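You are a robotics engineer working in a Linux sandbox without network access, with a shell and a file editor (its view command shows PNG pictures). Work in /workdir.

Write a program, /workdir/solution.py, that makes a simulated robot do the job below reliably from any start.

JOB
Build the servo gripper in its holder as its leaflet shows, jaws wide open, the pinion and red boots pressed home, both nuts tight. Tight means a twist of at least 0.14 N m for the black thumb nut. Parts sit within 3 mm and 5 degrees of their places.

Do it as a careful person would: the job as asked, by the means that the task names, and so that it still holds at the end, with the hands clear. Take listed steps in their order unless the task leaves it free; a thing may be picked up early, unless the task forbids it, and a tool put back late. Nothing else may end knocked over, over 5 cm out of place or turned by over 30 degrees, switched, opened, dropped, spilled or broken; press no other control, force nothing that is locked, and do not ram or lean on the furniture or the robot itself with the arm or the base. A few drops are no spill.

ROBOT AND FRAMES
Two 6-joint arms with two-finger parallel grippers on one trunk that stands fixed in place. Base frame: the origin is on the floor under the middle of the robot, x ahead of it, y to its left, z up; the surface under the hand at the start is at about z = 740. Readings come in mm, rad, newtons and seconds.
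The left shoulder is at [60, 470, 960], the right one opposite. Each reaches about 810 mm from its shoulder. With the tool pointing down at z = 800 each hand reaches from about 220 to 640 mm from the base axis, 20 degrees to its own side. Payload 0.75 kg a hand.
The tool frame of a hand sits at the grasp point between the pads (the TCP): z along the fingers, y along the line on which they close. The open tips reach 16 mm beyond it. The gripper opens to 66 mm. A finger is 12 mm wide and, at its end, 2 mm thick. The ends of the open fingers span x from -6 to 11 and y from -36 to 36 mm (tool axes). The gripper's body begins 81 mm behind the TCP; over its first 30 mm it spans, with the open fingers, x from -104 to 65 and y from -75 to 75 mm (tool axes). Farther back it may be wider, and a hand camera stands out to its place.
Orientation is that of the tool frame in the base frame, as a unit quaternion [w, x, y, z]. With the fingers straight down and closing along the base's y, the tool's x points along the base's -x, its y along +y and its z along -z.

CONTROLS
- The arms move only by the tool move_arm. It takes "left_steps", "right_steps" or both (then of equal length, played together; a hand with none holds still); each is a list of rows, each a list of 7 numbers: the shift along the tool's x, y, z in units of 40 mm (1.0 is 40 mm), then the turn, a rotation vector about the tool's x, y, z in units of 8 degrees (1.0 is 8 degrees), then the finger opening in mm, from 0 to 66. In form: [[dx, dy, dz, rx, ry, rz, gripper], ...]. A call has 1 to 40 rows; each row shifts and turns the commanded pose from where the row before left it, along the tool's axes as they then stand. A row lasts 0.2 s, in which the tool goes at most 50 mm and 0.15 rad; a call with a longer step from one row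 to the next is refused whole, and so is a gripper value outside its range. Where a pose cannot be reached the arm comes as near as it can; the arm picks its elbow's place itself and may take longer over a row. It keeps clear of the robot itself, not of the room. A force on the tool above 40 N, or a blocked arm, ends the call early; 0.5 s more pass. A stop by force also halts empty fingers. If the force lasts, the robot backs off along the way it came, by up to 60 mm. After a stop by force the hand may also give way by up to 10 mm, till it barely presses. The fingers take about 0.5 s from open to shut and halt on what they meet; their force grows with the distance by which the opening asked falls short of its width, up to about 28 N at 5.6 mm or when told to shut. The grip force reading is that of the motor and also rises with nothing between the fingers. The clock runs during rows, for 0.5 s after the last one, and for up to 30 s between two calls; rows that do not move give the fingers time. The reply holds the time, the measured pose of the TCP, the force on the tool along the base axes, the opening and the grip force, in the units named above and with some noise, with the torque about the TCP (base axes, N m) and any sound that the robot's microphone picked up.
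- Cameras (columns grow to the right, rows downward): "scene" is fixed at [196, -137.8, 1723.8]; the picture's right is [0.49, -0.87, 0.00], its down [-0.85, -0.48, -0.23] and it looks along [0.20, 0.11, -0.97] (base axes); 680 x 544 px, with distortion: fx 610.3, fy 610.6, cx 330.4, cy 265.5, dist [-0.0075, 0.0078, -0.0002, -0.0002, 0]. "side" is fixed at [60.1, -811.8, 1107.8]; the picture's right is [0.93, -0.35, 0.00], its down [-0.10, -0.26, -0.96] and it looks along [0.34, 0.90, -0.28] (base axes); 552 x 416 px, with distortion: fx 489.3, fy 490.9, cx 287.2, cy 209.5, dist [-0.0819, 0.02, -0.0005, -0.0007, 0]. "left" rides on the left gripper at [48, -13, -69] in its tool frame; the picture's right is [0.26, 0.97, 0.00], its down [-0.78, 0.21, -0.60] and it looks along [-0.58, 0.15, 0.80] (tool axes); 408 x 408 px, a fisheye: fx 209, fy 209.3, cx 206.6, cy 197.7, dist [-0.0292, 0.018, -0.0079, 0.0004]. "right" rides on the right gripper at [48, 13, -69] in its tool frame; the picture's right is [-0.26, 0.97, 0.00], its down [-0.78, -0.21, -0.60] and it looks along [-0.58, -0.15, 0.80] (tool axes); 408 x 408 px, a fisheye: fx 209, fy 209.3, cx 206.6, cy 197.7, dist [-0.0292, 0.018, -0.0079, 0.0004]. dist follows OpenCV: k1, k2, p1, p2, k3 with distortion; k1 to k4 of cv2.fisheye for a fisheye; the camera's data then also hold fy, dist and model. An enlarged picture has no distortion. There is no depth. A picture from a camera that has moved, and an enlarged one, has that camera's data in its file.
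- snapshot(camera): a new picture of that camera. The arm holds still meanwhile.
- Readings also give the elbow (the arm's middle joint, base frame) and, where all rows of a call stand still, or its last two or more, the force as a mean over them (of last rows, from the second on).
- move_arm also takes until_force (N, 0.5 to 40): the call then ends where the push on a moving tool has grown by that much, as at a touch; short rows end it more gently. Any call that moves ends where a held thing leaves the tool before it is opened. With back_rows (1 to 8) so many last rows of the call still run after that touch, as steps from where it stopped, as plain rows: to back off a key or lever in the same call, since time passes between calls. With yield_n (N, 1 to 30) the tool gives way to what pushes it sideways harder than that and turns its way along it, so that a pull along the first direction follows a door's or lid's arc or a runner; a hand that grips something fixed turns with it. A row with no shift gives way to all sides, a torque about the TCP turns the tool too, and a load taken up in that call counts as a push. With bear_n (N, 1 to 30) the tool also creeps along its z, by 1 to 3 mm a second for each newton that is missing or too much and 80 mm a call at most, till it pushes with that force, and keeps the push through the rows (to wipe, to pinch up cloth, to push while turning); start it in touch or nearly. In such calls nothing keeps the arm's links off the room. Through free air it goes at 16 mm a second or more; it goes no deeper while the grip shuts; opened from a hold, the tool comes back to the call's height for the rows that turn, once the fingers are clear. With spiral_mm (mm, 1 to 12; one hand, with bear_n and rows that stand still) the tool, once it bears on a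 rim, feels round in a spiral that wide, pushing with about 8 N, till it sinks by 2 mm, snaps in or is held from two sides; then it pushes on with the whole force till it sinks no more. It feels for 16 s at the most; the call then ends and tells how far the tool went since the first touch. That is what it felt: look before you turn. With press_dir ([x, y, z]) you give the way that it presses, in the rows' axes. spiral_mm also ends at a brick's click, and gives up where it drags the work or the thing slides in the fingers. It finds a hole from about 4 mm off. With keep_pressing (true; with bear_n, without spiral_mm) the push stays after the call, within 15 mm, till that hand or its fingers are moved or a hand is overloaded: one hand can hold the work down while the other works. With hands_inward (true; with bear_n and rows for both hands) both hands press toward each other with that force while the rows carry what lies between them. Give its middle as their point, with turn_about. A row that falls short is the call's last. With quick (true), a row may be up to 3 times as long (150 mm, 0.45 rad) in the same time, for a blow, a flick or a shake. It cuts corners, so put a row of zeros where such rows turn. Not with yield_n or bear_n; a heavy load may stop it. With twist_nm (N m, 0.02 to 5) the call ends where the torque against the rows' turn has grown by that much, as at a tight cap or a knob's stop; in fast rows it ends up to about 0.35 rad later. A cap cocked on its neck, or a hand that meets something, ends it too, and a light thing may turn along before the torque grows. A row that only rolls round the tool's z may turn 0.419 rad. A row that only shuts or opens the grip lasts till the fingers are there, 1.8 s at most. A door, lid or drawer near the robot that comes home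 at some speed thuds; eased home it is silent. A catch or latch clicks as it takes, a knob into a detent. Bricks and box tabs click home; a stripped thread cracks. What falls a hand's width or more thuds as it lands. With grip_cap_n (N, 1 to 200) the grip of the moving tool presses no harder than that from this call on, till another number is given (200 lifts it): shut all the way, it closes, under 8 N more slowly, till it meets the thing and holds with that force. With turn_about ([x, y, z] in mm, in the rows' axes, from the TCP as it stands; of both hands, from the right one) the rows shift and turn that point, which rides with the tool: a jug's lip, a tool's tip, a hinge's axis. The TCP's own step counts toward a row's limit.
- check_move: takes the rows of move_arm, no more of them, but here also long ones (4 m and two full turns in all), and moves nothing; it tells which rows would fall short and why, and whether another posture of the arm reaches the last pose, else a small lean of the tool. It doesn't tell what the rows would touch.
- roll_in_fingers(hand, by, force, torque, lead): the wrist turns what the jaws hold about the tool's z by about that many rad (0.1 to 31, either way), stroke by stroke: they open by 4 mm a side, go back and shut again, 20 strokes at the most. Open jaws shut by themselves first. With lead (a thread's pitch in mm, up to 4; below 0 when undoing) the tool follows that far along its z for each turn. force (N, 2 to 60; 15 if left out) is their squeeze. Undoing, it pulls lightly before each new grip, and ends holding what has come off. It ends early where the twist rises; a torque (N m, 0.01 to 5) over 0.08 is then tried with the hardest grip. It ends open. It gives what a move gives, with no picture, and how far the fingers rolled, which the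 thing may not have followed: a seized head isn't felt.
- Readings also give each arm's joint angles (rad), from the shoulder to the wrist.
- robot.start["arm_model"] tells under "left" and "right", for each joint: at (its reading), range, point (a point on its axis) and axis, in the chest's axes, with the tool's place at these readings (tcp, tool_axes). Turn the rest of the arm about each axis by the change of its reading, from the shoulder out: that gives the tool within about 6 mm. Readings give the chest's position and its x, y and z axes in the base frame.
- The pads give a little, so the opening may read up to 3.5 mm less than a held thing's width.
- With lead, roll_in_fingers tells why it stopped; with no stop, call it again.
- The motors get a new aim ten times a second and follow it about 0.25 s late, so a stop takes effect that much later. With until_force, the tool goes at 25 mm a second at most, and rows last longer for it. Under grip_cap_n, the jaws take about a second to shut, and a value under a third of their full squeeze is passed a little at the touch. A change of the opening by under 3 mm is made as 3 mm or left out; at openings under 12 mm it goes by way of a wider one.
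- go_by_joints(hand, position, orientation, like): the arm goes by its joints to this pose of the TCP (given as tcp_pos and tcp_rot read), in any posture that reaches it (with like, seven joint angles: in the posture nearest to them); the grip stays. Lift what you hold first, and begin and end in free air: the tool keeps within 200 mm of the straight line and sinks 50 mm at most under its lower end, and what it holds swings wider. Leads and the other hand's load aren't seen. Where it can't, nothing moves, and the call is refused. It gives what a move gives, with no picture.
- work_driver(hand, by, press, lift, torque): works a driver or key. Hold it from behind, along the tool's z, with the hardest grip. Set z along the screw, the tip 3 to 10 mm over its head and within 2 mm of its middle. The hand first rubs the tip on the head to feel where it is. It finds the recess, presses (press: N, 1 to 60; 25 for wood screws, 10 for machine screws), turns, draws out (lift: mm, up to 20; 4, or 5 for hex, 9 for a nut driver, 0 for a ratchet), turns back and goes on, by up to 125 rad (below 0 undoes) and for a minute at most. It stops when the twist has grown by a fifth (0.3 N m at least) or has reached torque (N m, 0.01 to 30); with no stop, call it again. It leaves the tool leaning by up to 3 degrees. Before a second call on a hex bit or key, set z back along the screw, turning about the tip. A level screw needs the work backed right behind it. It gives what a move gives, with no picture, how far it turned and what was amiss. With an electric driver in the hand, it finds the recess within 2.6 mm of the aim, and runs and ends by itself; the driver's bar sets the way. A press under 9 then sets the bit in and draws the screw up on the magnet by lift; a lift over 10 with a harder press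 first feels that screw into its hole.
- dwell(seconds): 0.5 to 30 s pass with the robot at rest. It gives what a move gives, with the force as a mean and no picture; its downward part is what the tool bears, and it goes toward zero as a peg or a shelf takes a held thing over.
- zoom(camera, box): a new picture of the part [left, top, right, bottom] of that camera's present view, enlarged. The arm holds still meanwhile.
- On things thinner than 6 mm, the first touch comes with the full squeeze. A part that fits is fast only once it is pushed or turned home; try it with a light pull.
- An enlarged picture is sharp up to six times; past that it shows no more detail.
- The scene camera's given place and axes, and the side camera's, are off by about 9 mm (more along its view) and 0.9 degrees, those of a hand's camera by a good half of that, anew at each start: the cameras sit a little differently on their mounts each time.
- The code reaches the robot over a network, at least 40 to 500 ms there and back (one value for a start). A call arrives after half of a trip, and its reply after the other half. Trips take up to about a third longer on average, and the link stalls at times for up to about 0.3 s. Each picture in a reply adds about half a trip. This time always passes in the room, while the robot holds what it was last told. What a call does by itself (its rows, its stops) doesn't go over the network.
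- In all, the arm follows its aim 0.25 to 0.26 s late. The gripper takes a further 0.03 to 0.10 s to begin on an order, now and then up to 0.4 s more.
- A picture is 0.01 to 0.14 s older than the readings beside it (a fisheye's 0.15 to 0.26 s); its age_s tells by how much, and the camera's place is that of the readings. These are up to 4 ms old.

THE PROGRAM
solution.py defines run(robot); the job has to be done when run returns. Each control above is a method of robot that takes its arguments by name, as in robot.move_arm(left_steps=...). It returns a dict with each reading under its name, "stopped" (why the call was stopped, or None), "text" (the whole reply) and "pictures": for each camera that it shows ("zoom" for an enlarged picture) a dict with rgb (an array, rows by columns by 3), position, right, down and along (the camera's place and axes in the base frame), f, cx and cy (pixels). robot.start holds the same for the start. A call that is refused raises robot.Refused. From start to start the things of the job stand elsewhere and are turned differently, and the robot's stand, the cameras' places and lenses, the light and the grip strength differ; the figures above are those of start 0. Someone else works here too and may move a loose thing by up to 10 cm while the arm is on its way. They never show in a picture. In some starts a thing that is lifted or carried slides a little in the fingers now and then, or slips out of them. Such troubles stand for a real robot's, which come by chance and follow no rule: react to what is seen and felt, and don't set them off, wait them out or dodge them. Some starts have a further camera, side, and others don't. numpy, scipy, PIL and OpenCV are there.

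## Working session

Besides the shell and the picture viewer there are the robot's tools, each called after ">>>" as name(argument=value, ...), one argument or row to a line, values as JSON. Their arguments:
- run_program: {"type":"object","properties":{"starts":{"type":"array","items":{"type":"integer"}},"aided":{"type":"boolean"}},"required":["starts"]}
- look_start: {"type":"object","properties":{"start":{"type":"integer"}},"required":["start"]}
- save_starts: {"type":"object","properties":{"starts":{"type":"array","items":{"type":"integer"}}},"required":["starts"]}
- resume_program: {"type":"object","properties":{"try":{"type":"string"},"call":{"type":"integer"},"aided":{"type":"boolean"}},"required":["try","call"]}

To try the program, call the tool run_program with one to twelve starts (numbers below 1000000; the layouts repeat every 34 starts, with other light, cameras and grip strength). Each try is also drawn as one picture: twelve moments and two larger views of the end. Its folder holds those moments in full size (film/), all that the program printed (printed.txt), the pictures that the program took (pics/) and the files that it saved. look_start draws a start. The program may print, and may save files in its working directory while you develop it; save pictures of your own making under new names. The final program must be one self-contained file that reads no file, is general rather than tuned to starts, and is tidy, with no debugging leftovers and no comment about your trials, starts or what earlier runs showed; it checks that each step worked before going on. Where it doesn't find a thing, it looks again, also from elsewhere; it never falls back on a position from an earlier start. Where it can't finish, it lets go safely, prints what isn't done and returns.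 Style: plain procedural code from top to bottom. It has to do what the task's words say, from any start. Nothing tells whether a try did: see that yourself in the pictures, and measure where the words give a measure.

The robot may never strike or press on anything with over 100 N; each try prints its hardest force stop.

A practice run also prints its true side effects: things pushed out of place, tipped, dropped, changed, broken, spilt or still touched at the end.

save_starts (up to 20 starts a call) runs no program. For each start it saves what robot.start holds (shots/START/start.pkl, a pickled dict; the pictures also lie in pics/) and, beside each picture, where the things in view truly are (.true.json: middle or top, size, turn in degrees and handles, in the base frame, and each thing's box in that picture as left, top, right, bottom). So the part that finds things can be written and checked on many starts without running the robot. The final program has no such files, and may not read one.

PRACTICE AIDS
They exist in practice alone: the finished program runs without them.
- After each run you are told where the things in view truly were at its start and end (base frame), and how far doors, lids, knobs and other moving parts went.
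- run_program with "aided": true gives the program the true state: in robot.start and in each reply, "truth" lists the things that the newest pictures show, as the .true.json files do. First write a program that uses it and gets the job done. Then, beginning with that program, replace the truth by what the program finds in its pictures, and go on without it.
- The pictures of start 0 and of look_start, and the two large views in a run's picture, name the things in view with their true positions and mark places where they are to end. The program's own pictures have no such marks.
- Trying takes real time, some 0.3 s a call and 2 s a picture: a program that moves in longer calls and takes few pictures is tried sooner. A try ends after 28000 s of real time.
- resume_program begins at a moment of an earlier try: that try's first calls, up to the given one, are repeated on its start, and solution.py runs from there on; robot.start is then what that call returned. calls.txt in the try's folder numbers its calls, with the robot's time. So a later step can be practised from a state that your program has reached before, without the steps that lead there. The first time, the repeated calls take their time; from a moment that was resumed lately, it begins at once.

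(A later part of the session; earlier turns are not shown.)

```bash
cd /workdir; cat src/g_motion.py src/h_planning.py
```

```text
# ---------------------------------------------------------------------------
# Moving. A joint stands still until its command leads it by the friction band,
# so each command is sent that far ahead, in the direction that the joint goes.
# ---------------------------------------------------------------------------

FRICTION_BAND = np.array([0.002, 0.0165, 0.006, 0.003, 0.004, 0.003])
RESTING_LEAD = FRICTION_BAND * [1, 0.7, 1, 1, 1, 1]
STIFFNESS = np.array([75, 245, 225, 60, 70, 10]) * 1000.0
LANDING_SCATTER = np.array([0.0008, 0.001, 0.004, 0.002, 0.0015, 0.002])
SAFE_REACH = 592.0
WIDE_OPEN = 66.0
ROW_UNITS = np.array([40, 40, 40, 8 * DEG, 8 * DEG, 8 * DEG])


class Slipped(Exception):
    """The part has left the fingers."""


def point_slopes(arm, joints, point):
    """The Jacobian for a point that rides with the tool."""
    slopes = jacobian(arm, joints)
    slopes[:3] += np.cross(slopes[3:].T, tool_pose(arm, joints)[:3, :3] @ point).T
    return slopes


def pressing_lead(arm, newtons, point=TIP):
    """How far each command has to lead its joint for the point to press straight down."""
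    return -newtons * point_slopes(arm, arm["joints"], point)[2] / STIFFNESS


def send(work, arm, commands, grip, **options):
    """Play joint commands, one to a row. Gives why it stopped, or None.

    Rows are relative, so the arm's slack (how far its command leads it) is kept count of.
    Unless the hand is bound by what it touches, the slack lies within the friction band.
    """
    before = arm["joints"]
    poses = [tool_pose(arm, joints) for joints in [before + arm["slack"], *commands]]
    rows = []
    for start, end, opening in zip(poses, poses[1:], np.broadcast_to(grip, len(commands))):
        step = to_six(inverse(start) @ end)
        count = int(max(np.linalg.norm(step[:3]) / 48, np.linalg.norm(step[3:]) / 0.14)) + 1
        stages = [between(start, end, share) for share in np.linspace(0, 1, count + 1)]
        rows += [[*map(float, to_six(inverse(a) @ b) / ROW_UNITS), float(np.clip(opening, 0, WIDE_OPEN))]
                 for a, b in zip(stages, stages[1:])]
    for first in range(0, len(rows), 40):
        reply = work["robot"].move_arm(**{arm["hand"] + "_steps": rows[first:first + 40]}, **options)
        for each in work["arms"].values():
            take_readings(each, reply)
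        work["heard"] += reply.get("heard") or ""
        if reply["stopped"]:
            break
    arm["grip"], arm["slack"] = rows[-1][6], commands[-1] - arm["joints"]
    if reply["stopped"]:
        arm["slack"] = pressing_lead(arm, max(arm["force"][2], 0))
    if arm["force"][2] < 9 and not arm["bound"]:
        arm["slack"] = np.clip(arm["slack"], -FRICTION_BAND, FRICTION_BAND)
    if arm["holds"] and arm["grip"] == 0 and (arm["opening"] < arm["width"] / 2 or "left the tool" in (reply["stopped"] or "")):
        raise Slipped
    return reply["stopped"]


def leads_for(arm, path):
    """For each step of a path in joint angles, the lead that overcomes the friction."""
    lead, leads = np.clip(arm["slack"], -RESTING_LEAD, RESTING_LEAD), []
    for row in range(1, len(path)):
        ahead = path[min(row + 1, len(path) - 1)] - path[row - 1]
        lead = np.where(np.abs(ahead) > 0.0003, np.sign(ahead) * FRICTION_BAND, lead)
        leads.append(lead)
    return np.array(leads)


def follow(work, arm, path, grip=None, **options):
    """Go through true joint angles, one to a row."""
    path = np.vstack([arm["joints"], np.array(path) - joint_errors(work, arm)])
    leads = leads_for(arm, path)
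    stopped = send(work, arm, path[1:] + leads, arm["grip"] if grip is None else grip, **options)
    if not stopped and arm["force"][2] < 6.5 and not arm["bound"]:
        trust = np.clip(np.abs(arm["joints"] - path[0]) / 0.012, 0, 0.6) + 0.4 * (np.abs(path[-1] - path[0]).max() > 0.25)
        arm["slack"] += trust * (leads[-1] - arm["slack"])
    return stopped


def paced(arm, joints_at, pace, least=1):
    """Joint angles along a way that runs from 0 to 1, at no more than pace mm a row, eased at both ends."""
    shares = np.linspace(0, 1, 25)
    joints = np.unwrap([joints_at(share) for share in shares], axis=0)
    poses = [tool_pose(arm, q) for q in joints]
    steps = np.array([to_six(inverse(a) @ b) for a, b in zip(poses, poses[1:])])
    effort = np.max([np.linalg.norm(steps[:, :3], axis=1) / pace,
                     np.linalg.norm(steps[:, 3:], axis=1) / min(0.115, pace / 150),
                     np.abs(np.diff(joints, axis=0)).max(axis=1) / 0.2], axis=0)
    effort = np.concatenate([[0], np.cumsum(effort + 1e-9)])
    speeds = np.ones(max(least, int(np.ceil(effort[-1] + (1 if effort[-1] > 3 else 0)))))
    speeds[[0, -1]] = 0.5 if effort[-1] > 3 else 1
    along = np.interp(np.cumsum(speeds) / speeds.sum() * effort[-1], effort, shares)
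    return np.column_stack([np.interp(along, shares, column) for column in joints.T])


def within_reach(arm, pose, reach=SAFE_REACH):
    """The pose, drawn level toward the shoulder as far as the reach needs."""
    wrist = pose[:3, 3] - pose[:3, 2] * HAND_LENGTH - arm["shoulder"]
    excess = np.hypot(*wrist[:2]) - np.sqrt(max(reach ** 2 - wrist[2] ** 2, 1))
    return shift(-max(excess, 0) * unit(wrist * [1, 1, 0])) @ pose


def reachable_joints(arm, pose):
    return joints_for(arm, within_reach(arm, pose, UPPER_ARM + FOREARM - 3))


def straight(arm, start, end, pace):
    return paced(arm, lambda share: reachable_joints(arm, between(start, end, share)), pace)


def glide(work, arm, pose, pace=12.0, **options):
    """Straight to a true pose of the tool."""
    return follow(work, arm, straight(arm, true_tool(work, arm), pose, pace), **options)


def miss(work, arm, pose, point=None):
    """How far the point (by default between the fingertips) and the tool's turn are from the pose."""
    tool, point = true_tool(work, arm), TIP if point is None else point
    return apply(pose, point) - apply(tool, point), to_six(pose @ inverse(tool))[3:]


def sparing_step(arm, slopes, wanted):
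    """The joint step for a small motion. Each joint that moves lands a little off, so those that can be spared stay put."""
    choices = []
    for moving in itertools.product((0, 1), repeat=6):
        free = slopes * moving
        step = np.linalg.solve(free.T @ free + 900 * np.eye(6), free.T @ wanted)
        scatter = LANDING_SCATTER * np.where(step * arm["slack"] > 0, 1.0, 1.5) * np.linalg.norm(free, axis=0)
        choices.append((np.sum((slopes @ step - wanted) ** 2) + np.sum(scatter ** 2), step))
    return min(choices, key=lambda choice: choice[0])[1]


def nudge(work, arm, pose, point=TIP, pace=5.0, grip=None):
    """A short move."""
    joints, scale = true_joints(work, arm), 1 / np.array([0.4, 0.4, 1.0, 0.7 * DEG, 0.7 * DEG, 0.4 * DEG])
    offset, angle = miss(work, arm, pose, point)
    step = sparing_step(arm, point_slopes(arm, joints, point) * scale[:, None], np.concatenate([offset, angle]) * scale)
    if np.abs(step).max() > 0.06:
        return glide(work, arm, pose, pace, grip=grip)
    count = int(np.linalg.norm(offset) / pace) + 1
    return follow(work, arm, [joints + step * (row + 1) / count for row in range(count)], grip)


def take_aim(work, arm, pose, point, mm, radius):
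    """Hover where a stroke of the shoulder alone leads to the pose, true to so many mm within the radius of the point."""
    scale = np.array([1 / mm, 1 / mm, 0, 0.25 / mm / DEG, 0.25 / mm / DEG, radius / mm])
    for attempt in range(12):
        joints = true_joints(work, arm)
        slopes, wanted = point_slopes(arm, joints, point), np.concatenate(miss(work, arm, pose, point))
        swing = slopes[:, 1] / slopes[2, 1]
        left_over = (wanted - swing * wanted[2]) * scale
        note(" aim", (wanted - swing * wanted[2])[:2].round(2), (wanted[3:] / DEG).round(1), "h %.1f" % -wanted[2])  #D
        if np.linalg.norm(left_over) < 1.2 + 0.12 * attempt and 1 < -wanted[2] < 8:
            return
        step = sparing_step(arm, (slopes - np.outer(swing, slopes[2])) * scale[:, None], left_over)
        height = slopes[2] @ step - wanted[2]
        if not 2 < height < 7:
            step[1] = (4 - height) / slopes[2, 1]
        follow(work, arm, [joints + step])


def swing_by(work, arm, height, point):
    """Up or down by the shoulder alone, which keeps the tool on one arc."""
    joints, count = true_joints(work, arm), int(abs(height) / 3) + 1
    step = np.eye(6)[1] * height / point_slopes(arm, joints, point)[2, 1]
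    return follow(work, arm, [joints + step * (row + 1) / count for row in range(count)])


def rub(work, arm, pose, point, radius, newtons=3.0):
    """Bear down lightly and circle in on the pose. The shoulder only presses; the other joints steer."""
    joints, steers = true_joints(work, arm), np.array([1, 0, 1, 1, 1, 1])
    scale = np.array([1, 1, 3, 30, 30, 10 + radius])
    slopes = point_slopes(arm, joints, point) * steers * scale[:, None]
    offset, angle = miss(work, arm, pose, point)
    path = [arm["joints"]]
    for row in range(24):
        circling = 2.2 * (1 - row / 23) * np.array([np.cos(1.1 * row), np.sin(1.1 * row)])
        wanted = np.array([*(offset[:2] + circling), 0, 0, 0, angle[2]]) * scale
        path.append(arm["joints"] + np.linalg.solve(slopes.T @ slopes + 300 * np.eye(6), slopes.T @ wanted))
    leads = np.where(steers, leads_for(arm, np.array(path)), FRICTION_BAND) + pressing_lead(arm, newtons, point)
    return send(work, arm, path[1:] + leads, arm["grip"])


def sink(work, arm, pose, heights, point=TIP, grip=None):
    """Down to heights over a pose, stage by stage. Tells whether each stage was reached."""
    for height in heights:
        stopped = nudge(work, arm, lifted(pose, height), point, grip=grip)
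        offset, angle = miss(work, arm, lifted(pose, height), point)
        note("sink", height, offset.round(1), (angle / DEG).round(1), arm["force"].round())  #D
        if stopped or arm["force"][2] > 9:
            return False
    return offset[2] > -2


def set_grip(work, arm, opening, rows=1, **options):
    send(work, arm, [arm["joints"] + arm["slack"]] * rows, opening, **options)
    return arm["opening"]


def press_down(work, arm, newtons, point):
    """Press straight down where the hand is."""
    arm["bound"] = True
    lead = pressing_lead(arm, newtons, point)
    start, end = arm["joints"] + arm["slack"], arm["joints"] + lead + np.sign(lead) * FRICTION_BAND * [0, 1, 0, 0, 0, 0]
    return send(work, arm, [(start + end) / 2, end, end], arm["grip"])


def ease_off(work, arm):
    """Take back whatever push the hand has, without moving it."""
    send(work, arm, [arm["joints"] + arm["slack"] * share for share in (0.5, 0)], arm["grip"])


def lowest_point(arm, pose):
    points = [HAND_POINTS, finger_points(arm["opening"])[::7]]
    if arm["holds"]:
        points.append(apply(arm["in hand"], SHAPES[arm["holds"]["kind"]]["corners"]))
    return (np.vstack(points) @ pose[2, :3]).min() + pose[2, 3]


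def travel_height(work):
    tops = [apply(pose, shape["corners"])[:, 2].max() for shape, pose in built_bodies(work)]
    return table_height(work) + max(tops) + 18


def at_travel_height(work, arm, pose):
    return within_reach(arm, lifted(pose, max(0.0, travel_height(work) - lowest_point(arm, pose))))


def rise(work, arm):
    """Straight up till hand and load clear everything on the table."""
    for _ in range(3):
        start = true_tool(work, arm)
        if lowest_point(arm, start) > travel_height(work) - 7:
            break
        glide(work, arm, at_travel_height(work, arm, start), 18.0)


def travel(work, arm, pose, grip=None):
    """Up, over by the joints, and down to the pose."""
    rise(work, arm)
    first, last = at_travel_height(work, arm, true_tool(work, arm)), at_travel_height(work, arm, pose)
    begin, end = reachable_joints(arm, first), reachable_joints(arm, last)
    loosen(work, arm, end)
    begin[5] += 2 * np.pi * np.round((true_joints(work, arm)[5] - begin[5]) / (2 * np.pi))

    def over(share):
        joints = begin + share * (end - begin)
        raised_joints = reachable_joints(arm, at_travel_height(work, arm, tool_pose(arm, joints)))
        return joints + wrap(raised_joints - joints)

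    legs = [paced(arm, over, 38.0)]
    if np.linalg.norm(last[:3, 3] - pose[:3, 3]) > 1:
        legs.append(straight(arm, last, pose, 18.0))
    return follow(work, arm, np.vstack([*legs, legs[-1][-1]]), grip)


def tool_along(heading, lean, flipped=False):
    """The tool pointing down, leaning toward the heading; flipped, its camera is on the upper side."""
    return turn_z(heading) @ turn_y(np.pi - lean) @ turn_z(np.pi * flipped)


def park(work, arm):
    """Out of the way of the other arm and of the scene camera."""
    place = arm["shoulder"] + [235, 0, 70]
    pose = shift(place) @ tool_along(0, 0)
    if np.linalg.norm(true_tool(work, arm)[:3, 3] - place) > 40:
        travel(work, arm, pose, None if arm["holds"] else WIDE_OPEN)


def make_room(work, arm):
    for other in work["arms"].values():
        if other is not arm:
            park(work, other)


# ---------------------------------------------------------------------------
# Planning: which hand takes a part, and how, so that it can also build it in
# ---------------------------------------------------------------------------

# For each kind: the turns about its z that leave it the same, and how far above its seat it first meets something.
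SYMMETRY = {"holder": 1, "servo": 1, "plate": 2, "pinion": 24, "rack": 1, "cover": 2, "nut": 24, "boot": 2}
ENTRY = {"servo": 25.5, "plate": 28.0, "pinion": 4.5, "rack": 9.0, "cover": 16.0, "nut": 8.0, "boot": 20.5}

APPROACH_GAP, RELEASE_GAP, DETOUR_COST = 6.0, 3.0, 5.0
LIMIT_MARGINS = np.array([0.16, 0.045, 0.16, 0.16, 0.16, 0.16])

# Where the fingertips may take a part: x, y, the z of their lowest corner, the heading across
# the closing line, the width, and a cost.
HOLDS = {
    "servo": [(x, 0, 25, 0, 20, 0.02 * abs(x)) for x in (-8, 0, 10)] + [(0, 0, 30, 90, 40, 2.0)],
    "plate": [(x, 0, 6.2, 0, 49.2, 0.03 * x) for x in (15, 21, 30)] + [(48.2, 0, 5.5, 90, 3.5, 3.0)]
             + [(0, STUD_Y, 5.5, heading, 16, 1.5 + abs(heading - 90) / 25) for heading in (70, 90, 110)],
    "pinion": [(0, 0, 15, 0, 12, 0)],
    "rack": [(0, 0, 23, 0, 16, 0), (0, 0, 23, 90, 12, 0.2)],
    "cover": [(0, y, 2.2, 90, 36, 0.03 * y) for y in (0, 12, 20, 27)],
    "nut": [(0, 0, 7, 0, 21.4, 0)],
    "boot": [(0, 0, 9, 0, 22.8, 0)],
}


def grasps_in(frame, holds, leans):
    grasps = []
    for x, y, z, heading, width, cost in holds:
        for lean in leans * DEG:
            place = frame @ shift(x, y, z + np.cos(lean) + 5.1 * abs(np.sin(lean)))
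            for flipped in (False, True):
                pose = place @ tool_along(heading * DEG, lean, flipped) @ shift(-TIP)
                grasps.append({"pose": pose, "width": width, "cost": cost + (lean / 0.7) ** 2})
    return grasps


def askew_holds(x, z, length, width):
    """Holds at any heading on a box; they do only for moving it."""
    return [(x, 0, z, a, width * abs(np.cos(a * DEG)) + length * abs(np.sin(a * DEG)), 3.0 if a % 90 else 0.5)
            for a in range(0, 180, 15)]


def grasps_for(kind, to_build):
    """Poses of the tool in the part's frame, each with the width that it grips and a cost."""
    grasps = grasps_in(np.eye(4), HOLDS[kind], np.arange(0 if SYMMETRY[kind] > 2 else -70, 71, 5))
    if kind == "boot" and not to_build:
        grasps += grasps_in(turn_y(np.pi / 2), askew_holds(-12, -6, 24, 22.8), np.arange(-50, 51, 10))
    if kind == "rack" and not to_build:
        grasps += grasps_in(np.eye(4), askew_holds(0, 38, 12, 16), np.arange(-65, 66, 10))
    return grasps


def posture_cost(arm, pose, lenient=False):
    """How near a pose takes the arm to its limits; infinite beyond them."""
    joints = joints_for(arm, pose)
    if joints is None:
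        return np.inf
    reach = np.linalg.norm(pose[:3, 3] - pose[:3, 2] * HAND_LENGTH - arm["shoulder"])
    room = (np.minimum(joints - arm["limits"][:, 0], arm["limits"][:, 1] - joints) / LIMIT_MARGINS).min()
    if room < 0.2 or not lenient and (reach > SAFE_REACH + 6 or room < 1 or joints[4] < 0.25 or abs(joints[3]) > 1.8):
        return np.inf
    return (max(reach - 550, 0) / 28) ** 2 + (max(0.6 - joints[4], 0) / 0.3) ** 2 + (max(3 - room, 0) / 1.5) ** 2


def obstacles(work, but=None):
    """Everything that stands on the table, as bodies in the room."""
    return placed(holder_pose(work), built_bodies(work)) + loose_bodies(work, but) + work["fixtures"]


def clearance(bodies, points, enough):
    """The least distance of the points from the bodies, up to what is enough."""
    least = enough
    for shape, pose in bodies:
        own = (points - pose[:3, 3]) @ pose[:3, :3]
        near = np.all((own > shape["low"] - enough) & (own < shape["high"] + enough), axis=1)
        if near.any():
            least = min(least, depth_outside(shape["solids"], own[near]).min())
    return least


def swept(points, heights):
    return np.vstack([points + height * UP for height in heights])


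def crowding_cost(work, bodies, own, pose, opening):
    """How near the hand comes to things on its way down to the pose; infinite where it would touch."""
    hand, fingers = apply(pose, HAND_POINTS), apply(pose, finger_points(opening))
    over_table = hand[:, 2].min() - table_height(work)
    if over_table < 12 or fingers[:, 2].min() < table_height(work) + 0.5:
        return np.inf
    hand_room = clearance(bodies + [own], swept(hand, (0, 30)), 25)
    finger_room = clearance(bodies, swept(fingers, (0, 10, 25)), 5)
    if hand_room < 9 or finger_room < 0.9 or clearance([own], swept(fingers, (0, 10, 25)), 2) < 1.2:
        return np.inf
    return ((25 - hand_room) / 12) ** 2 + ((5 - finger_room) / 3.5) ** 2 + (max(60 - over_table, 0) / 35) ** 2


def best_hold(work, arm, kind, pose, grasp, bodies, gap, lenient=False):
    """The cheapest way to hold a part at a pose by a grasp: its cost, and the pose as it is then turned.

    Lenient, it gives the least bad one where a planned hold has just ceased to work.
    """
    turned = [pose @ turn_z(2 * np.pi * k / SYMMETRY[kind]) for k in range(SYMMETRY[kind])]
    costs = [posture_cost(arm, each @ grasp["pose"], lenient) for each in turned]
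    best = (np.inf, pose)
    for k in np.argsort(costs):
        if costs[k] >= best[0]:
            break
        crowding = crowding_cost(work, bodies, (SHAPES[kind], pose), turned[k] @ grasp["pose"], grasp["width"] + 2 * gap)
        cost = costs[k] + (min(crowding, 30) if lenient else crowding)
        best = (cost, turned[k]) if cost < best[0] else best
    return best


def holds_at(work, part, pose, gap, to_build):
    """All pairs of arm and grasp that work with the part at a pose, the cheapest first."""
    bodies, found = obstacles(work, but=part), []
    for arm in work["arms"].values():
        for grasp in grasps_for(part["kind"], to_build):
            cost = best_hold(work, arm, part["kind"], pose, grasp, bodies, gap)[0] + grasp["cost"]
            if cost < np.inf:
                found.append((cost, arm, grasp))
    return sorted(found, key=lambda hold: hold[0])


def best_of(work, part, holds, pose, gap, bodies, limit=np.inf):
    """Of holds that work elsewhere, the one that is cheapest when it also has to work at this pose."""
    best = (limit, None, None)
    for cost, arm, grasp in holds:
        if cost >= best[0]:
            break
        cost += best_hold(work, arm, part["kind"], pose, grasp, bodies, gap)[0]
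        best = (cost, arm, grasp) if cost < best[0] else best
    return best


def free_spots(work, part):
    """Poses of the part, lying as it does, on free patches of the mat."""
    shape, bodies = SHAPES[part["kind"]], obstacles(work, but=part)
    middle = apply(part["pose"], (shape["low"] + shape["high"]) / 2) * [1, 1, 0]
    radius = np.linalg.norm((apply(part["pose"], shape["corners"]) - middle)[:, :2], axis=1).max()
    spots = []
    for x, y in itertools.product(np.arange(*REACHED[:2], 15), np.arange(*REACHED[2:], 15)):
        if mat_room(work, x, y) < radius + 8:
            continue
        column = np.array([[x, y, table_height(work) + z] for z in (3, 12)])
        room = clearance(bodies, column, radius + 35) - radius
        if room > 14:
            spots.append((-min(room, 35) + 0.08 * np.hypot(x - 340, y), x, y))
    chosen = []
    for _, x, y in sorted(spots):
        if len(chosen) < 14 and all(np.hypot(x - a, y - b) > 55 for a, b in chosen):
            chosen.append((x, y))
    return [shift(x, y, 0) @ turn_z(angle) @ shift(-middle) @ part["pose"]
            for x, y in chosen for angle in np.arange(1 if SYMMETRY[part["kind"]] > 2 else 12) * 30 * DEG]


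def plan(work, part, seat):
    """Arm and grasp, and the spot where the part has to be set down first (None: straight to its seat)."""
    bodies = obstacles(work, but=part)
    at_seat = holds_at(work, part, seat, RELEASE_GAP, True)
    if not at_seat:
        return None
    direct, arm, grasp = best_of(work, part, at_seat, part["pose"], APPROACH_GAP, bodies)
    best = (direct, arm, grasp, None)
    if direct > at_seat[0][0] + DETOUR_COST:
        at_part = holds_at(work, part, part["pose"], APPROACH_GAP, False)
        for spot in free_spots(work, part) if at_part else []:
            spent = DETOUR_COST / 2 + best_of(work, part, at_seat[:40], spot, APPROACH_GAP, bodies,
                                              best[0] - DETOUR_COST / 2 - at_part[0][0] / 2)[0]
            if spent == np.inf:
                continue
            cost, arm, grasp = best_of(work, part, at_part[:40], spot, APPROACH_GAP, bodies, 2 * (best[0] - spent))
            if arm is not None and spent + cost / 2 < best[0] - 1e-6:
                best = (spent + cost / 2, arm, grasp, spot)
    note("plan", part["kind"], "seat %.1f direct %.1f best %.1f" % (at_seat[0][0], direct, best[0]), best[1] and best[1]["hand"], best[2] and describe(best[2]), None if best[3] is None else best[3][:2, 3].round())  #D
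    return best if best[1] is not None else None
```

```bash
cd /workdir; cat src/i_survey.py src/j_handling.py
```

```text
# ---------------------------------------------------------------------------
# Finding things on the table by their colours and outlines
# ---------------------------------------------------------------------------

# Logarithms of red over green, blue over green and brightness, each against the green mat's.
TONES = {"mat": (0, 0, 0), "shade": (0, 0, -0.45), "board": (-0.35, -0.12, -0.35), "tape": (0.3, -0.62, 0.05),
         "blue": (-0.28, 0.66, -0.5), "yellow": (0.35, -1.1, -0.05), "orange": (0.65, -0.52, -0.33), "red": (1.2, 0, -0.55),
         "black": (0.08, 0.04, -1.1), "dark": (0.13, 0.1, -0.55), "grey": (0.15, 0.12, -0.1), "white": (0.17, 0.08, 0.35)}
MAT = ["mat", "shade"]
COLOURS = {"holder": ["white", "grey", "dark", "black"], "servo": ["black", "dark"], "plate": ["blue"], "pinion": ["orange"],
           "rack": ["white", "grey"], "cover": ["yellow", "tape"], "nut": ["black", "dark"], "boot": ["red"]}
RESTS = {kind: [np.eye(4)] for kind in COLOURS} | {"boot": [turn_y(-np.pi / 2)]}
REACHED = (200, 800, -420, 420)
MAP_STEP = 2.0


def mark_colours(view):
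    """Give each pixel of a view the name of the nearest tone."""
    rgb = view["rgb"] + 4
    green = (rgb[..., 1] > 1.08 * rgb[..., 0]) & (rgb[..., 1] > 1.04 * rgb[..., 2]) & (rgb[..., 1] > 60)
    logs = np.log(rgb / (np.median(rgb[green], axis=0) if green.mean() > 0.02 else rgb.mean() * np.array([0.93, 1.12, 0.96])))
    tones = np.dstack([logs[..., 0] - logs[..., 1], logs[..., 2] - logs[..., 1], logs.mean(axis=2)])
    view["colours"] = np.argmin([np.sum(((tones - tone) * [1, 1, 0.35]) ** 2, axis=2) for tone in TONES.values()], axis=0)
    return view


def coloured(view, names):
    return np.isin(view["colours"], [list(TONES).index(name) for name in names])


def on_level(view, camera, pixel, height):
    """The point of the room at that height which a pixel shows."""
    ray = camera[:3, :3] @ [*((pixel - view["centre"]) / view["f"]), 1]
    return camera[:3, 3] + ray * (height - camera[2, 3]) / ray[2]


def paint(image, view, bodies, corner=(0, 0), scale=1.0, value=1):
    """Fill the outlines of bodies that are given in the camera's frame."""
    for shape, pose in bodies:
        for corners in shape["pieces"]:
            pixels = (project(view, apply(pose, corners)) - corner) * scale
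            cv2.fillConvexPoly(image, cv2.convexHull(np.round(pixels * 16).astype(np.int32)), value, shift=4)
    return image


def shapes_of(kind):
    return [SHAPES["holder"], SHAPES["housing"]] if kind == "holder" else [SHAPES[kind]]


def centre_of(kind):
    return (SHAPES[kind]["low"] + SHAPES[kind]["high"]) / 2


def resting(work, kind, pose):
    """The pose, moved up or down onto the table."""
    return lifted(pose, table_height(work) - apply(pose, SHAPES[kind]["corners"])[:, 2].min())


def lying_at(work, kind, place, rests, step):
    """Poses of a part that rests with its middle over a place, turned by every step of so many degrees."""
    poses = []
    for rest in rests:
        period = 360 / SYMMETRY[kind] if rest[2, 2] > 0.99 else 360
        for angle in np.arange(0, period if period > 30 else 1, step) * DEG:
            poses.append(resting(work, kind, shift(*place[:2], 0) @ turn_z(angle) @ rest @ shift(-centre_of(kind))))
    return poses


def scan(work, view, kind, poses, radius, grain):
    """Slide each pose by up to radius mm to where its outline is full of the kind's colour and stands free.

    The poses share one middle. Gives pairs of score and pose, the best first.
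    """
    camera, middle = true_camera(work, view), apply(poses[0], centre_of(kind))
    to_camera = inverse(camera)
    seen = apply(to_camera, middle)
    scale = seen[2] / view["f"] / grain
    half = int((max(np.linalg.norm(shape["corners"] - centre_of(kind), axis=1).max() for shape in shapes_of(kind)) * 1.1 + 6) / grain)
    span = int(radius / grain)
    grid = np.dstack(np.meshgrid(*[np.arange(-half - span, half + span + 1) / scale] * 2)) + project(view, seen)
    inside = np.all((grid >= 0) & (grid < view["size"]), axis=2)
    own, other = (sample(mask.astype(np.float32), grid) * inside for mask in (coloured(view, COLOURS[kind]), ~coloured(view, MAT)))
    if own.sum() * grain ** 2 < 100:
        return []
    around, matches = (0.7 * own + 0.3 * other).astype(np.float32), []
    for pose in poses:
        mask = paint(np.zeros((2 * half + 1,) * 2, np.float32), view, [(shape, to_camera @ pose) for shape in shapes_of(kind)],
                     project(view, seen) - half / scale, scale)
        ring = cv2.dilate(mask, np.ones((int(10 / grain) | 1,) * 2)) - mask
        score = (cv2.matchTemplate(own.astype(np.float32), mask / mask.sum(), cv2.TM_CCORR)
                 - cv2.matchTemplate(around, ring / ring.sum(), cv2.TM_CCORR))
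        _, best, _, place = cv2.minMaxLoc(score)
        target = on_level(view, camera, project(view, seen) + (np.array(place) - span) / scale, middle[2])
        matches.append((best, shift(target - middle) @ pose))
    return sorted(matches, key=lambda match: -match[0])


def overview(work):
    """The scene camera's view of all that the arms reach."""
    for arm in work["arms"].values():
        park(work, arm)
    return mark_colours(take_view(work, "scene", raised(rectangle(*REACHED), table_height(work), table_height(work) + 60), 0))


def candidates(work, view, kind, rests, centre, radius):
    """The likeliest places of a kind within the radius of the centre, each as a score and a pose."""
    matches, count = [], int(np.ceil(radius / 80))
    for offset in itertools.product((np.arange(count) - (count - 1) / 2) * 160, repeat=2):
        matches += scan(work, view, kind, lying_at(work, kind, centre[:2] + offset, rests, 15), 85, 2.0)[:1]
    chosen = []
    for score, pose in sorted(matches, key=lambda match: -match[0]):
        middle = apply(pose, centre_of(kind))
        if np.hypot(*(middle - centre)[:2]) < radius and all(np.linalg.norm(middle - apply(other, centre_of(kind))) > 20 for _, other in chosen):
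            chosen.append((score, pose))
    return [match for match in chosen[:3] if match[0] > max(0.25, chosen[0][0] - 0.25)]


def about(pivot, motion):
    return pivot @ motion @ inverse(pivot)


def marks_seen(view, bodies, screens):
    """How much of the marks on the bodies a view shows; that tells their ends apart."""
    edges = seen_edges(view, [(dict(shape, edges=shape["marks"], rounds=[]), pose) for shape, pose in bodies], screens)
    return match_edges(view, *edge_pixels(view, edges), 1.5)[1].mean() if len(edges) > 5 else 0.0


def examine(work, camera, kind, pose, rests):
    """Look closely at what may be a thing of that kind. Gives how well it fits, and its pose."""
    middle = apply(pose, centre_of(kind))
    reach = np.linalg.norm(SHAPES[kind]["high"] - SHAPES[kind]["low"]) / 2 + 22
    view = mark_colours(take_view(work, camera, middle + reach * np.vstack([np.eye(3), -np.eye(3)]), 0))
    to_camera, best, tried = inverse(true_camera(work, view)), (0.0, pose), []
    for score, start in scan(work, view, kind, lying_at(work, kind, middle, rests, 7.5), 14, 0.8):
        if len(tried) >= 5 or any(np.linalg.norm(to_six(inverse(start) @ other)[3:]) < 25 * DEG for other in tried):
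            continue
        tried.append(start)
        pivot = shift(apply(start, centre_of(kind)))
        fit = fit_edges(view, [(shape, to_camera @ start) for shape in shapes_of(kind)], to_camera @ pivot,
                        spread([2.5, 2.5, 1.5], [0.5, 0.5, 5]), hand_screens(work, view))
        marks = marks_seen(view, [(shape, fit["motion"] @ to_camera @ start) for shape in shapes_of(kind)], hand_screens(work, view))
        note("  try", kind, "%.2f %.2f %.2f" % (score, fit["found"], marks), six(start)[[0, 1, 5]])  #D
        best = max(best, (score + fit["found"] + 0.4 * marks, about(pivot, from_six(fit["six"] * [1, 1, 0, 0, 0, 1])) @ start), key=lambda each: each[0])
    sketch(view, "examine %s %.2f" % (kind, best[0]), [(shape, to_camera @ best[1]) for shape in shapes_of(kind)])  #D
    return best


def search(work, view, kind, rests, centre, radius):
    """The pose of the thing of that kind which fits best, or None."""
    matches = candidates(work, view, kind, rests, np.asarray(centre, float), radius)
    note("candidates", kind, [("%.2f" % s, p[:2, 3].round()) for s, p in matches])  #D
    score, pose = max([examine(work, view["camera"], kind, pose, rests) for _, pose in matches] + [(0.0, None)], key=lambda each: each[0])
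    return pose if score > 1.0 else None


def find_holder(work):
    for _ in range(2):
        pose = search(work, overview(work), "holder", RESTS["holder"], [520, 0, 0], 320)
        if pose is not None:
            work["estimate"][UNKNOWNS["holder"]] = [*pose[:3, 3], yaw_of(pose)]
            if look_at_housing(work, "scene")["good"]:
                return True
    return False


def wipe(work, view, bodies):
    """Take known bodies out of a view's colours."""
    mask = paint(np.zeros(view["colours"].shape, np.uint8), view, placed(inverse(true_camera(work, view)), bodies))
    view["colours"][cv2.dilate(mask, np.ones((5, 5))) > 0] = list(TONES).index("mat")


def map_table(work, view):
    """From a view with the kit wiped out: the free mat, and what else stands there as rough solids."""
    x0, x1, y0, y1 = REACHED
    x, y = np.meshgrid(np.arange(x0, x1, MAP_STEP), np.arange(y0, y1, MAP_STEP), indexing="ij")
    table = table_height(work)
    pixels = project(view, apply(inverse(true_camera(work, view)), np.dstack([x, y, 0 * x + table])))
    shown = np.all((pixels >= 0) & (pixels < view["size"]), axis=2)
    mat, yellow, white = (sample(coloured(view, names).astype(np.float32), pixels) > 0.5
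                          for names in (MAT, ["yellow", "tape"], ["white"]))
    tape = cv2.dilate(yellow.astype(np.uint8), np.ones((3, 3))) > cv2.morphologyEx(np.uint8(~mat), cv2.MORPH_OPEN, np.ones((9, 9)))
    taken = cv2.morphologyEx(np.uint8(~(mat | tape) | ~shown), cv2.MORPH_OPEN, np.ones((3, 3)))
    work["mat room"] = cv2.distanceTransform(np.pad(1 - taken, 1), cv2.DIST_L2, 5)[1:-1, 1:-1] * MAP_STEP
    top = cv2.convexHull(np.argwhere(work["mat room"] > 12)[:, ::-1].astype(np.int32))
    taken *= cv2.fillConvexPoly(np.zeros_like(taken), top, 1)
    work["fixtures"] = []
    for contour in cv2.findContours(taken, cv2.RETR_EXTERNAL, cv2.CHAIN_APPROX_NONE)[0]:
        blob = cv2.drawContours(np.zeros_like(taken), [contour], -1, 1, -1)
        width = 2 * MAP_STEP * cv2.distanceTransform(blob, cv2.DIST_L2, 5).max()
        is_label = width < 32 and white[blob > 0].mean() > 0.3 and blob.sum() * MAP_STEP ** 2 > 2.5 * width ** 2
        if width > 10 and not is_label and white[blob > 0].sum() * MAP_STEP ** 2 < 8000:
            polygon = cv2.boxPoints(cv2.minAreaRect(contour))[:, ::-1] * MAP_STEP + [x0, y0]
            work["fixtures"].append(solid_body(raised(polygon, table, table + min(85, 1.6 * width))))
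    sheet = cv2.morphologyEx(np.uint8(white & shown), cv2.MORPH_OPEN, np.ones((14, 14))) > 0
    sheet &= x > known(work, "holder")[0] + 60
    if sheet.sum() > 300:
        foot = np.percentile(x[sheet], 1)
        work["fixtures"].append(solid_body([[foot + back, side, table + up] for side in (y0, y1) for back, up in ((0, 0), (90, 0), (90, 280))]))
    if DEV["sketch"]: cv2.imwrite("dbg/map_%d.png" % DEV["n"], np.uint8(np.dstack([taken * 255, np.minimum(work["mat room"] * 4, 255), sheet * 255]))[::-1, ::-1])  #D
    note("fixtures", [(s["low"].round(), (s["high"] - s["low"]).round()) for s, _ in work["fixtures"]])  #D


def solid_body(corners):
    corners = np.asarray(corners, float)
    return make_shape([{"corners": corners, "edges": segment(corners[0], corners[1])}]), np.eye(4)


def mat_room(work, x, y):
    """How far a place is from the mat's edge and from things that are not of the kit."""
    row, column = int((x - REACHED[0]) / MAP_STEP), int((y - REACHED[2]) / MAP_STEP)
    rows, columns = work["mat room"].shape
    return work["mat room"][row, column] if 0 <= row < rows and 0 <= column < columns else 0.0


def survey(work):
    """Find all loose parts anew in the scene camera's view."""
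    view = overview(work)
    look_at_housing(work, "scene")
    wipe(work, view, placed(holder_pose(work), built_bodies(work)))
    for part in work["parts"]:
        if part["state"] == "loose":
            kind = part["kind"]
            part["pose"] = search(work, view, kind, RESTS[kind], holder_pose(work)[:3, 3], 380)
            if part["pose"] is not None:
                wipe(work, view, [(SHAPES[kind], part["pose"])])
    map_table(work, view)


# ---------------------------------------------------------------------------
# Looking at parts, taking them, and setting them down
# ---------------------------------------------------------------------------

LOOK_HEIGHT = 45.0

# The share of a kind's edges that a picture has to show; a nut's knurled rim is not in its shape.
EDGES_NEEDED = {kind: 0.33 for kind in SHAPES} | {"nut": 0.22}

# Views of the holder that show up an arm's offsets: lean, swing and roll of the tool in degrees, and distance.
CALIBRATION_VIEWS = [(10, 0, 0, 125), (20, 35, 60, 105), (40, 20, 140, 115), (15, -20, 20, 90),
                     (25, -35, -65, 110), (35, -10, -140, 90)]


def viewing_pose(work, arm, target, lean, swing, roll, distance):
    """A pose in free air with the target ahead of the fingers; it leans as much more as the reach needs."""
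    heading = np.arctan2(*(target - arm["shoulder"])[1::-1])
    for more in range(0, 60, 5):
        pose = tool_along(heading + swing * DEG * (1 - more / 80), (lean + more) * DEG) @ turn_z(roll * DEG)
        pose = shift(target) @ pose @ shift(15, 0, -distance)
        pose = lifted(pose, max(0.0, travel_height(work) + 12 - lowest_point(arm, pose)))
        if posture_cost(arm, pose) < 3:
            return pose
    return None


def calibrate(work, arm):
    """Learn the offsets of an arm's joints and camera. Tells whether enough views were good."""
    make_room(work, arm)
    surprises, fingers = [], False
    for angles in CALIBRATION_VIEWS:
        pose = viewing_pose(work, arm, apply(holder_pose(work), [0, 0, 35]), *angles)
        if pose is None:
            continue
        travel(work, arm, pose, WIDE_OPEN)
        note("cal miss", miss(work, arm, pose)[0].round(1), (arm["slack"] * 1000).round())  #D
        fingers = fingers or look_at_fingers(work, arm)
        fit = look_at_housing(work, arm["hand"])
        surprises += [fit["surprise"]] if fit["good"] else []
    note("calibrated", arm["hand"], len(surprises), known(work, arm["hand"] + " base"), known(work, "holder"), known(work, arm["hand"] + " joints") / DEG, six(from_six(known(work, arm["hand"]))))  #D
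    arm["calibrated"] = fingers and len(surprises) >= 4
    if arm["calibrated"]:
        arm["looseness"] = np.clip(arm["looseness"] * np.sqrt(np.mean(surprises[1:]) / 3), 0.7, 5)
    note("looseness", arm["looseness"])  #D
    return arm["calibrated"]


def middle_of(part):
    return apply(part["pose"], centre_of(part["kind"]))


def look_at_part(work, camera, part, mm, degrees):
    """Find a loose part about where it is thought to lie. Gives how far it was from there, or None."""
    shape = SHAPES[part["kind"]]
    part["pose"] = resting(work, part["kind"], part["pose"])
    view = take_view(work, camera, apply(part["pose"], shape["corners"]), 4 + 2 * mm)
    middle = shift(middle_of(part))
    screens = hand_screens(work, view) + placed(inverse(true_camera(work, view)), obstacles(work, but=part))
    fit = refine(work, view, [(shape, inverse(middle) @ part["pose"])],
                 lambda estimate: inverse(true_camera(work, view, estimate)) @ middle,
                 spread([mm, mm, 0.8], [0.3, 0.3, degrees]), screens, EDGES_NEEDED[part["kind"]])
    if not fit["good"]:
        return None
    eye = true_camera(work, view)
    moved = on_level(view, eye, project(view, fit["seen"][:3, 3]), middle[2, 3]) - middle[:3, 3]
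    angle = yaw_of(eye @ fit["seen"])
    note("part", part["kind"], moved.round(1), "%.1f" % (angle / DEG), "z %.1f" % ((eye @ fit["seen"])[2, 3] - middle[2, 3]))  #D
    part["pose"] = shift(moved) @ about(middle, turn_z(angle)) @ part["pose"]
    return np.linalg.norm(moved) + abs(angle) * 20


def look_in_hand(work, arm, mm, degrees):
    """Find how the part sits in the fingers. Gives how far it was from where it was thought, or None."""
    shape = SHAPES[arm["holds"]["kind"]]
    view = take_view(work, arm["hand"], apply(true_tool(work, arm) @ arm["in hand"], shape["corners"]), 3 + 2 * mm)
    tool, screens = inverse(true_mount(work, arm)), hand_screens(work, view, load=False)
    pivot = tool @ shift(TIP)
    starts = [about(pivot, turn_y(k * degrees * DEG)) for k in (0, -1, 1)]
    fit = locate(view, [(shape, tool @ arm["in hand"])], pivot,
                 spread([mm, 0.8, mm], [1.0, degrees, 1.0]), screens, starts, 2.5 * mm)
    note("in hand", "found %.2f n %d" % (fit["found"], fit["count"]), six(from_six(fit["six"])))  #D
    sketch(view, "in hand", [(shape, fit["motion"] @ tool @ arm["in hand"])], screens)  #D
    if fit["found"] < EDGES_NEEDED[arm["holds"]["kind"]] or fit["count"] < 20:
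        return None
    arm["in hand"] = about(shift(TIP), from_six(fit["six"])) @ arm["in hand"]
    return np.linalg.norm(fit["six"] * [1, 1, 1, 20, 20, 20])


def grasp_pose(work, arm, part, grasp):
    """Where the tool has to be for the grasp, or None if it does not work there."""
    cost, pose = best_hold(work, arm, part["kind"], part["pose"], grasp, obstacles(work, but=part), APPROACH_GAP)
    if cost == np.inf:
        return None
    part["pose"] = pose
    return pose @ grasp["pose"]


def pick_up(work, arm, part, grasp):
    """Take a loose part and lift it off the table. Tells whether the hand holds it."""
    make_room(work, arm)
    pose = grasp_pose(work, arm, part, grasp)
    travel(work, arm, lifted(pose, LOOK_HEIGHT), WIDE_OPEN)
    off = look_at_part(work, arm["hand"], part, 5, 8)
    if off is not None and off > 2:
        off = look_at_part(work, arm["hand"], part, 1.5, 3)
    pose = None if off is None else grasp_pose(work, arm, part, grasp)
    if pose is None:
        return False
    opening = min(grasp["width"] + 2 * APPROACH_GAP, WIDE_OPEN)
    glide(work, arm, lifted(pose, 24), 6.0, grip=opening)
    if not sink(work, arm, pose, (14, 5, 0)):
        return False
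    look_at_part(work, arm["hand"], part, 1.5, 3)
    width = set_grip(work, arm, 0, 2)
    note("gripped", width, grasp["width"], truth(part["kind"]))  #D
    if not -4.5 < width - grasp["width"] < 1.5:
        set_grip(work, arm, opening)
        return False
    slip = to_six(inverse(true_tool(work, arm) @ shift(TIP)) @ part["pose"] @ grasp["pose"] @ shift(TIP))
    note("slip", six(from_six(slip)))  #D
    arm.update(holds=part, width=width, grasp=grasp)
    part["state"] = "held"
    arm["in hand"] = about(shift(TIP), from_six(slip * [1, 0, 1, 0, 1, 0])) @ inverse(grasp["pose"])
    glide(work, arm, lifted(true_tool(work, arm), 25), 6.0)
    return look_in_hand(work, arm, 1.0, 1.5) is not None


def carrying_to(arm, pose):
    """Where the tool has to be for the held part to have this pose."""
    return pose @ inverse(arm["in hand"])


def let_go(work, arm):
    """Open the fingers a little and draw them off upward."""
    ease_off(work, arm)
    start = true_tool(work, arm)
    set_grip(work, arm, min(arm["width"] + 2 * RELEASE_GAP + 2.5, WIDE_OPEN))
    note("opened", miss(work, arm, start)[0].round(1), arm["force"].round())  #D
    arm.update(holds=None, bound=False)
    nudge(work, arm, lifted(start, 8))
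    note("drawn off", miss(work, arm, lifted(start, 8))[0].round(1), arm["force"].round())  #D
    glide(work, arm, within_reach(arm, lifted(start, 40)), 8.0)


def give_up_hold(work):
    """After a slip: the part lies somewhere, and the hand goes clear."""
    for arm in work["arms"].values():
        if arm["holds"]:
            arm["holds"].update(state="loose", pose=None)
            arm.update(holds=None, bound=False)
            rise(work, arm)


def set_down(work, arm, spot):
    """Stand the held part on the table."""
    part = arm["holds"]
    spot = turned_to_suit(work, arm, spot)
    travel(work, arm, lifted(carrying_to(arm, spot), 25))
    look_in_hand(work, arm, 2.5, 4)
    sink(work, arm, carrying_to(arm, spot), (12, 4))
    arm["bound"] = True
    sink(work, arm, carrying_to(arm, spot), (-2.5,))
    let_go(work, arm)
    part.update(state="loose", pose=spot)


def turned_to_suit(work, arm, pose):
    """The pose for the held part, turned as its symmetry allows and as the grasp was planned for."""
    return best_hold(work, arm, arm["holds"]["kind"], pose, arm["grasp"], obstacles(work), RELEASE_GAP, lenient=True)[1]
```

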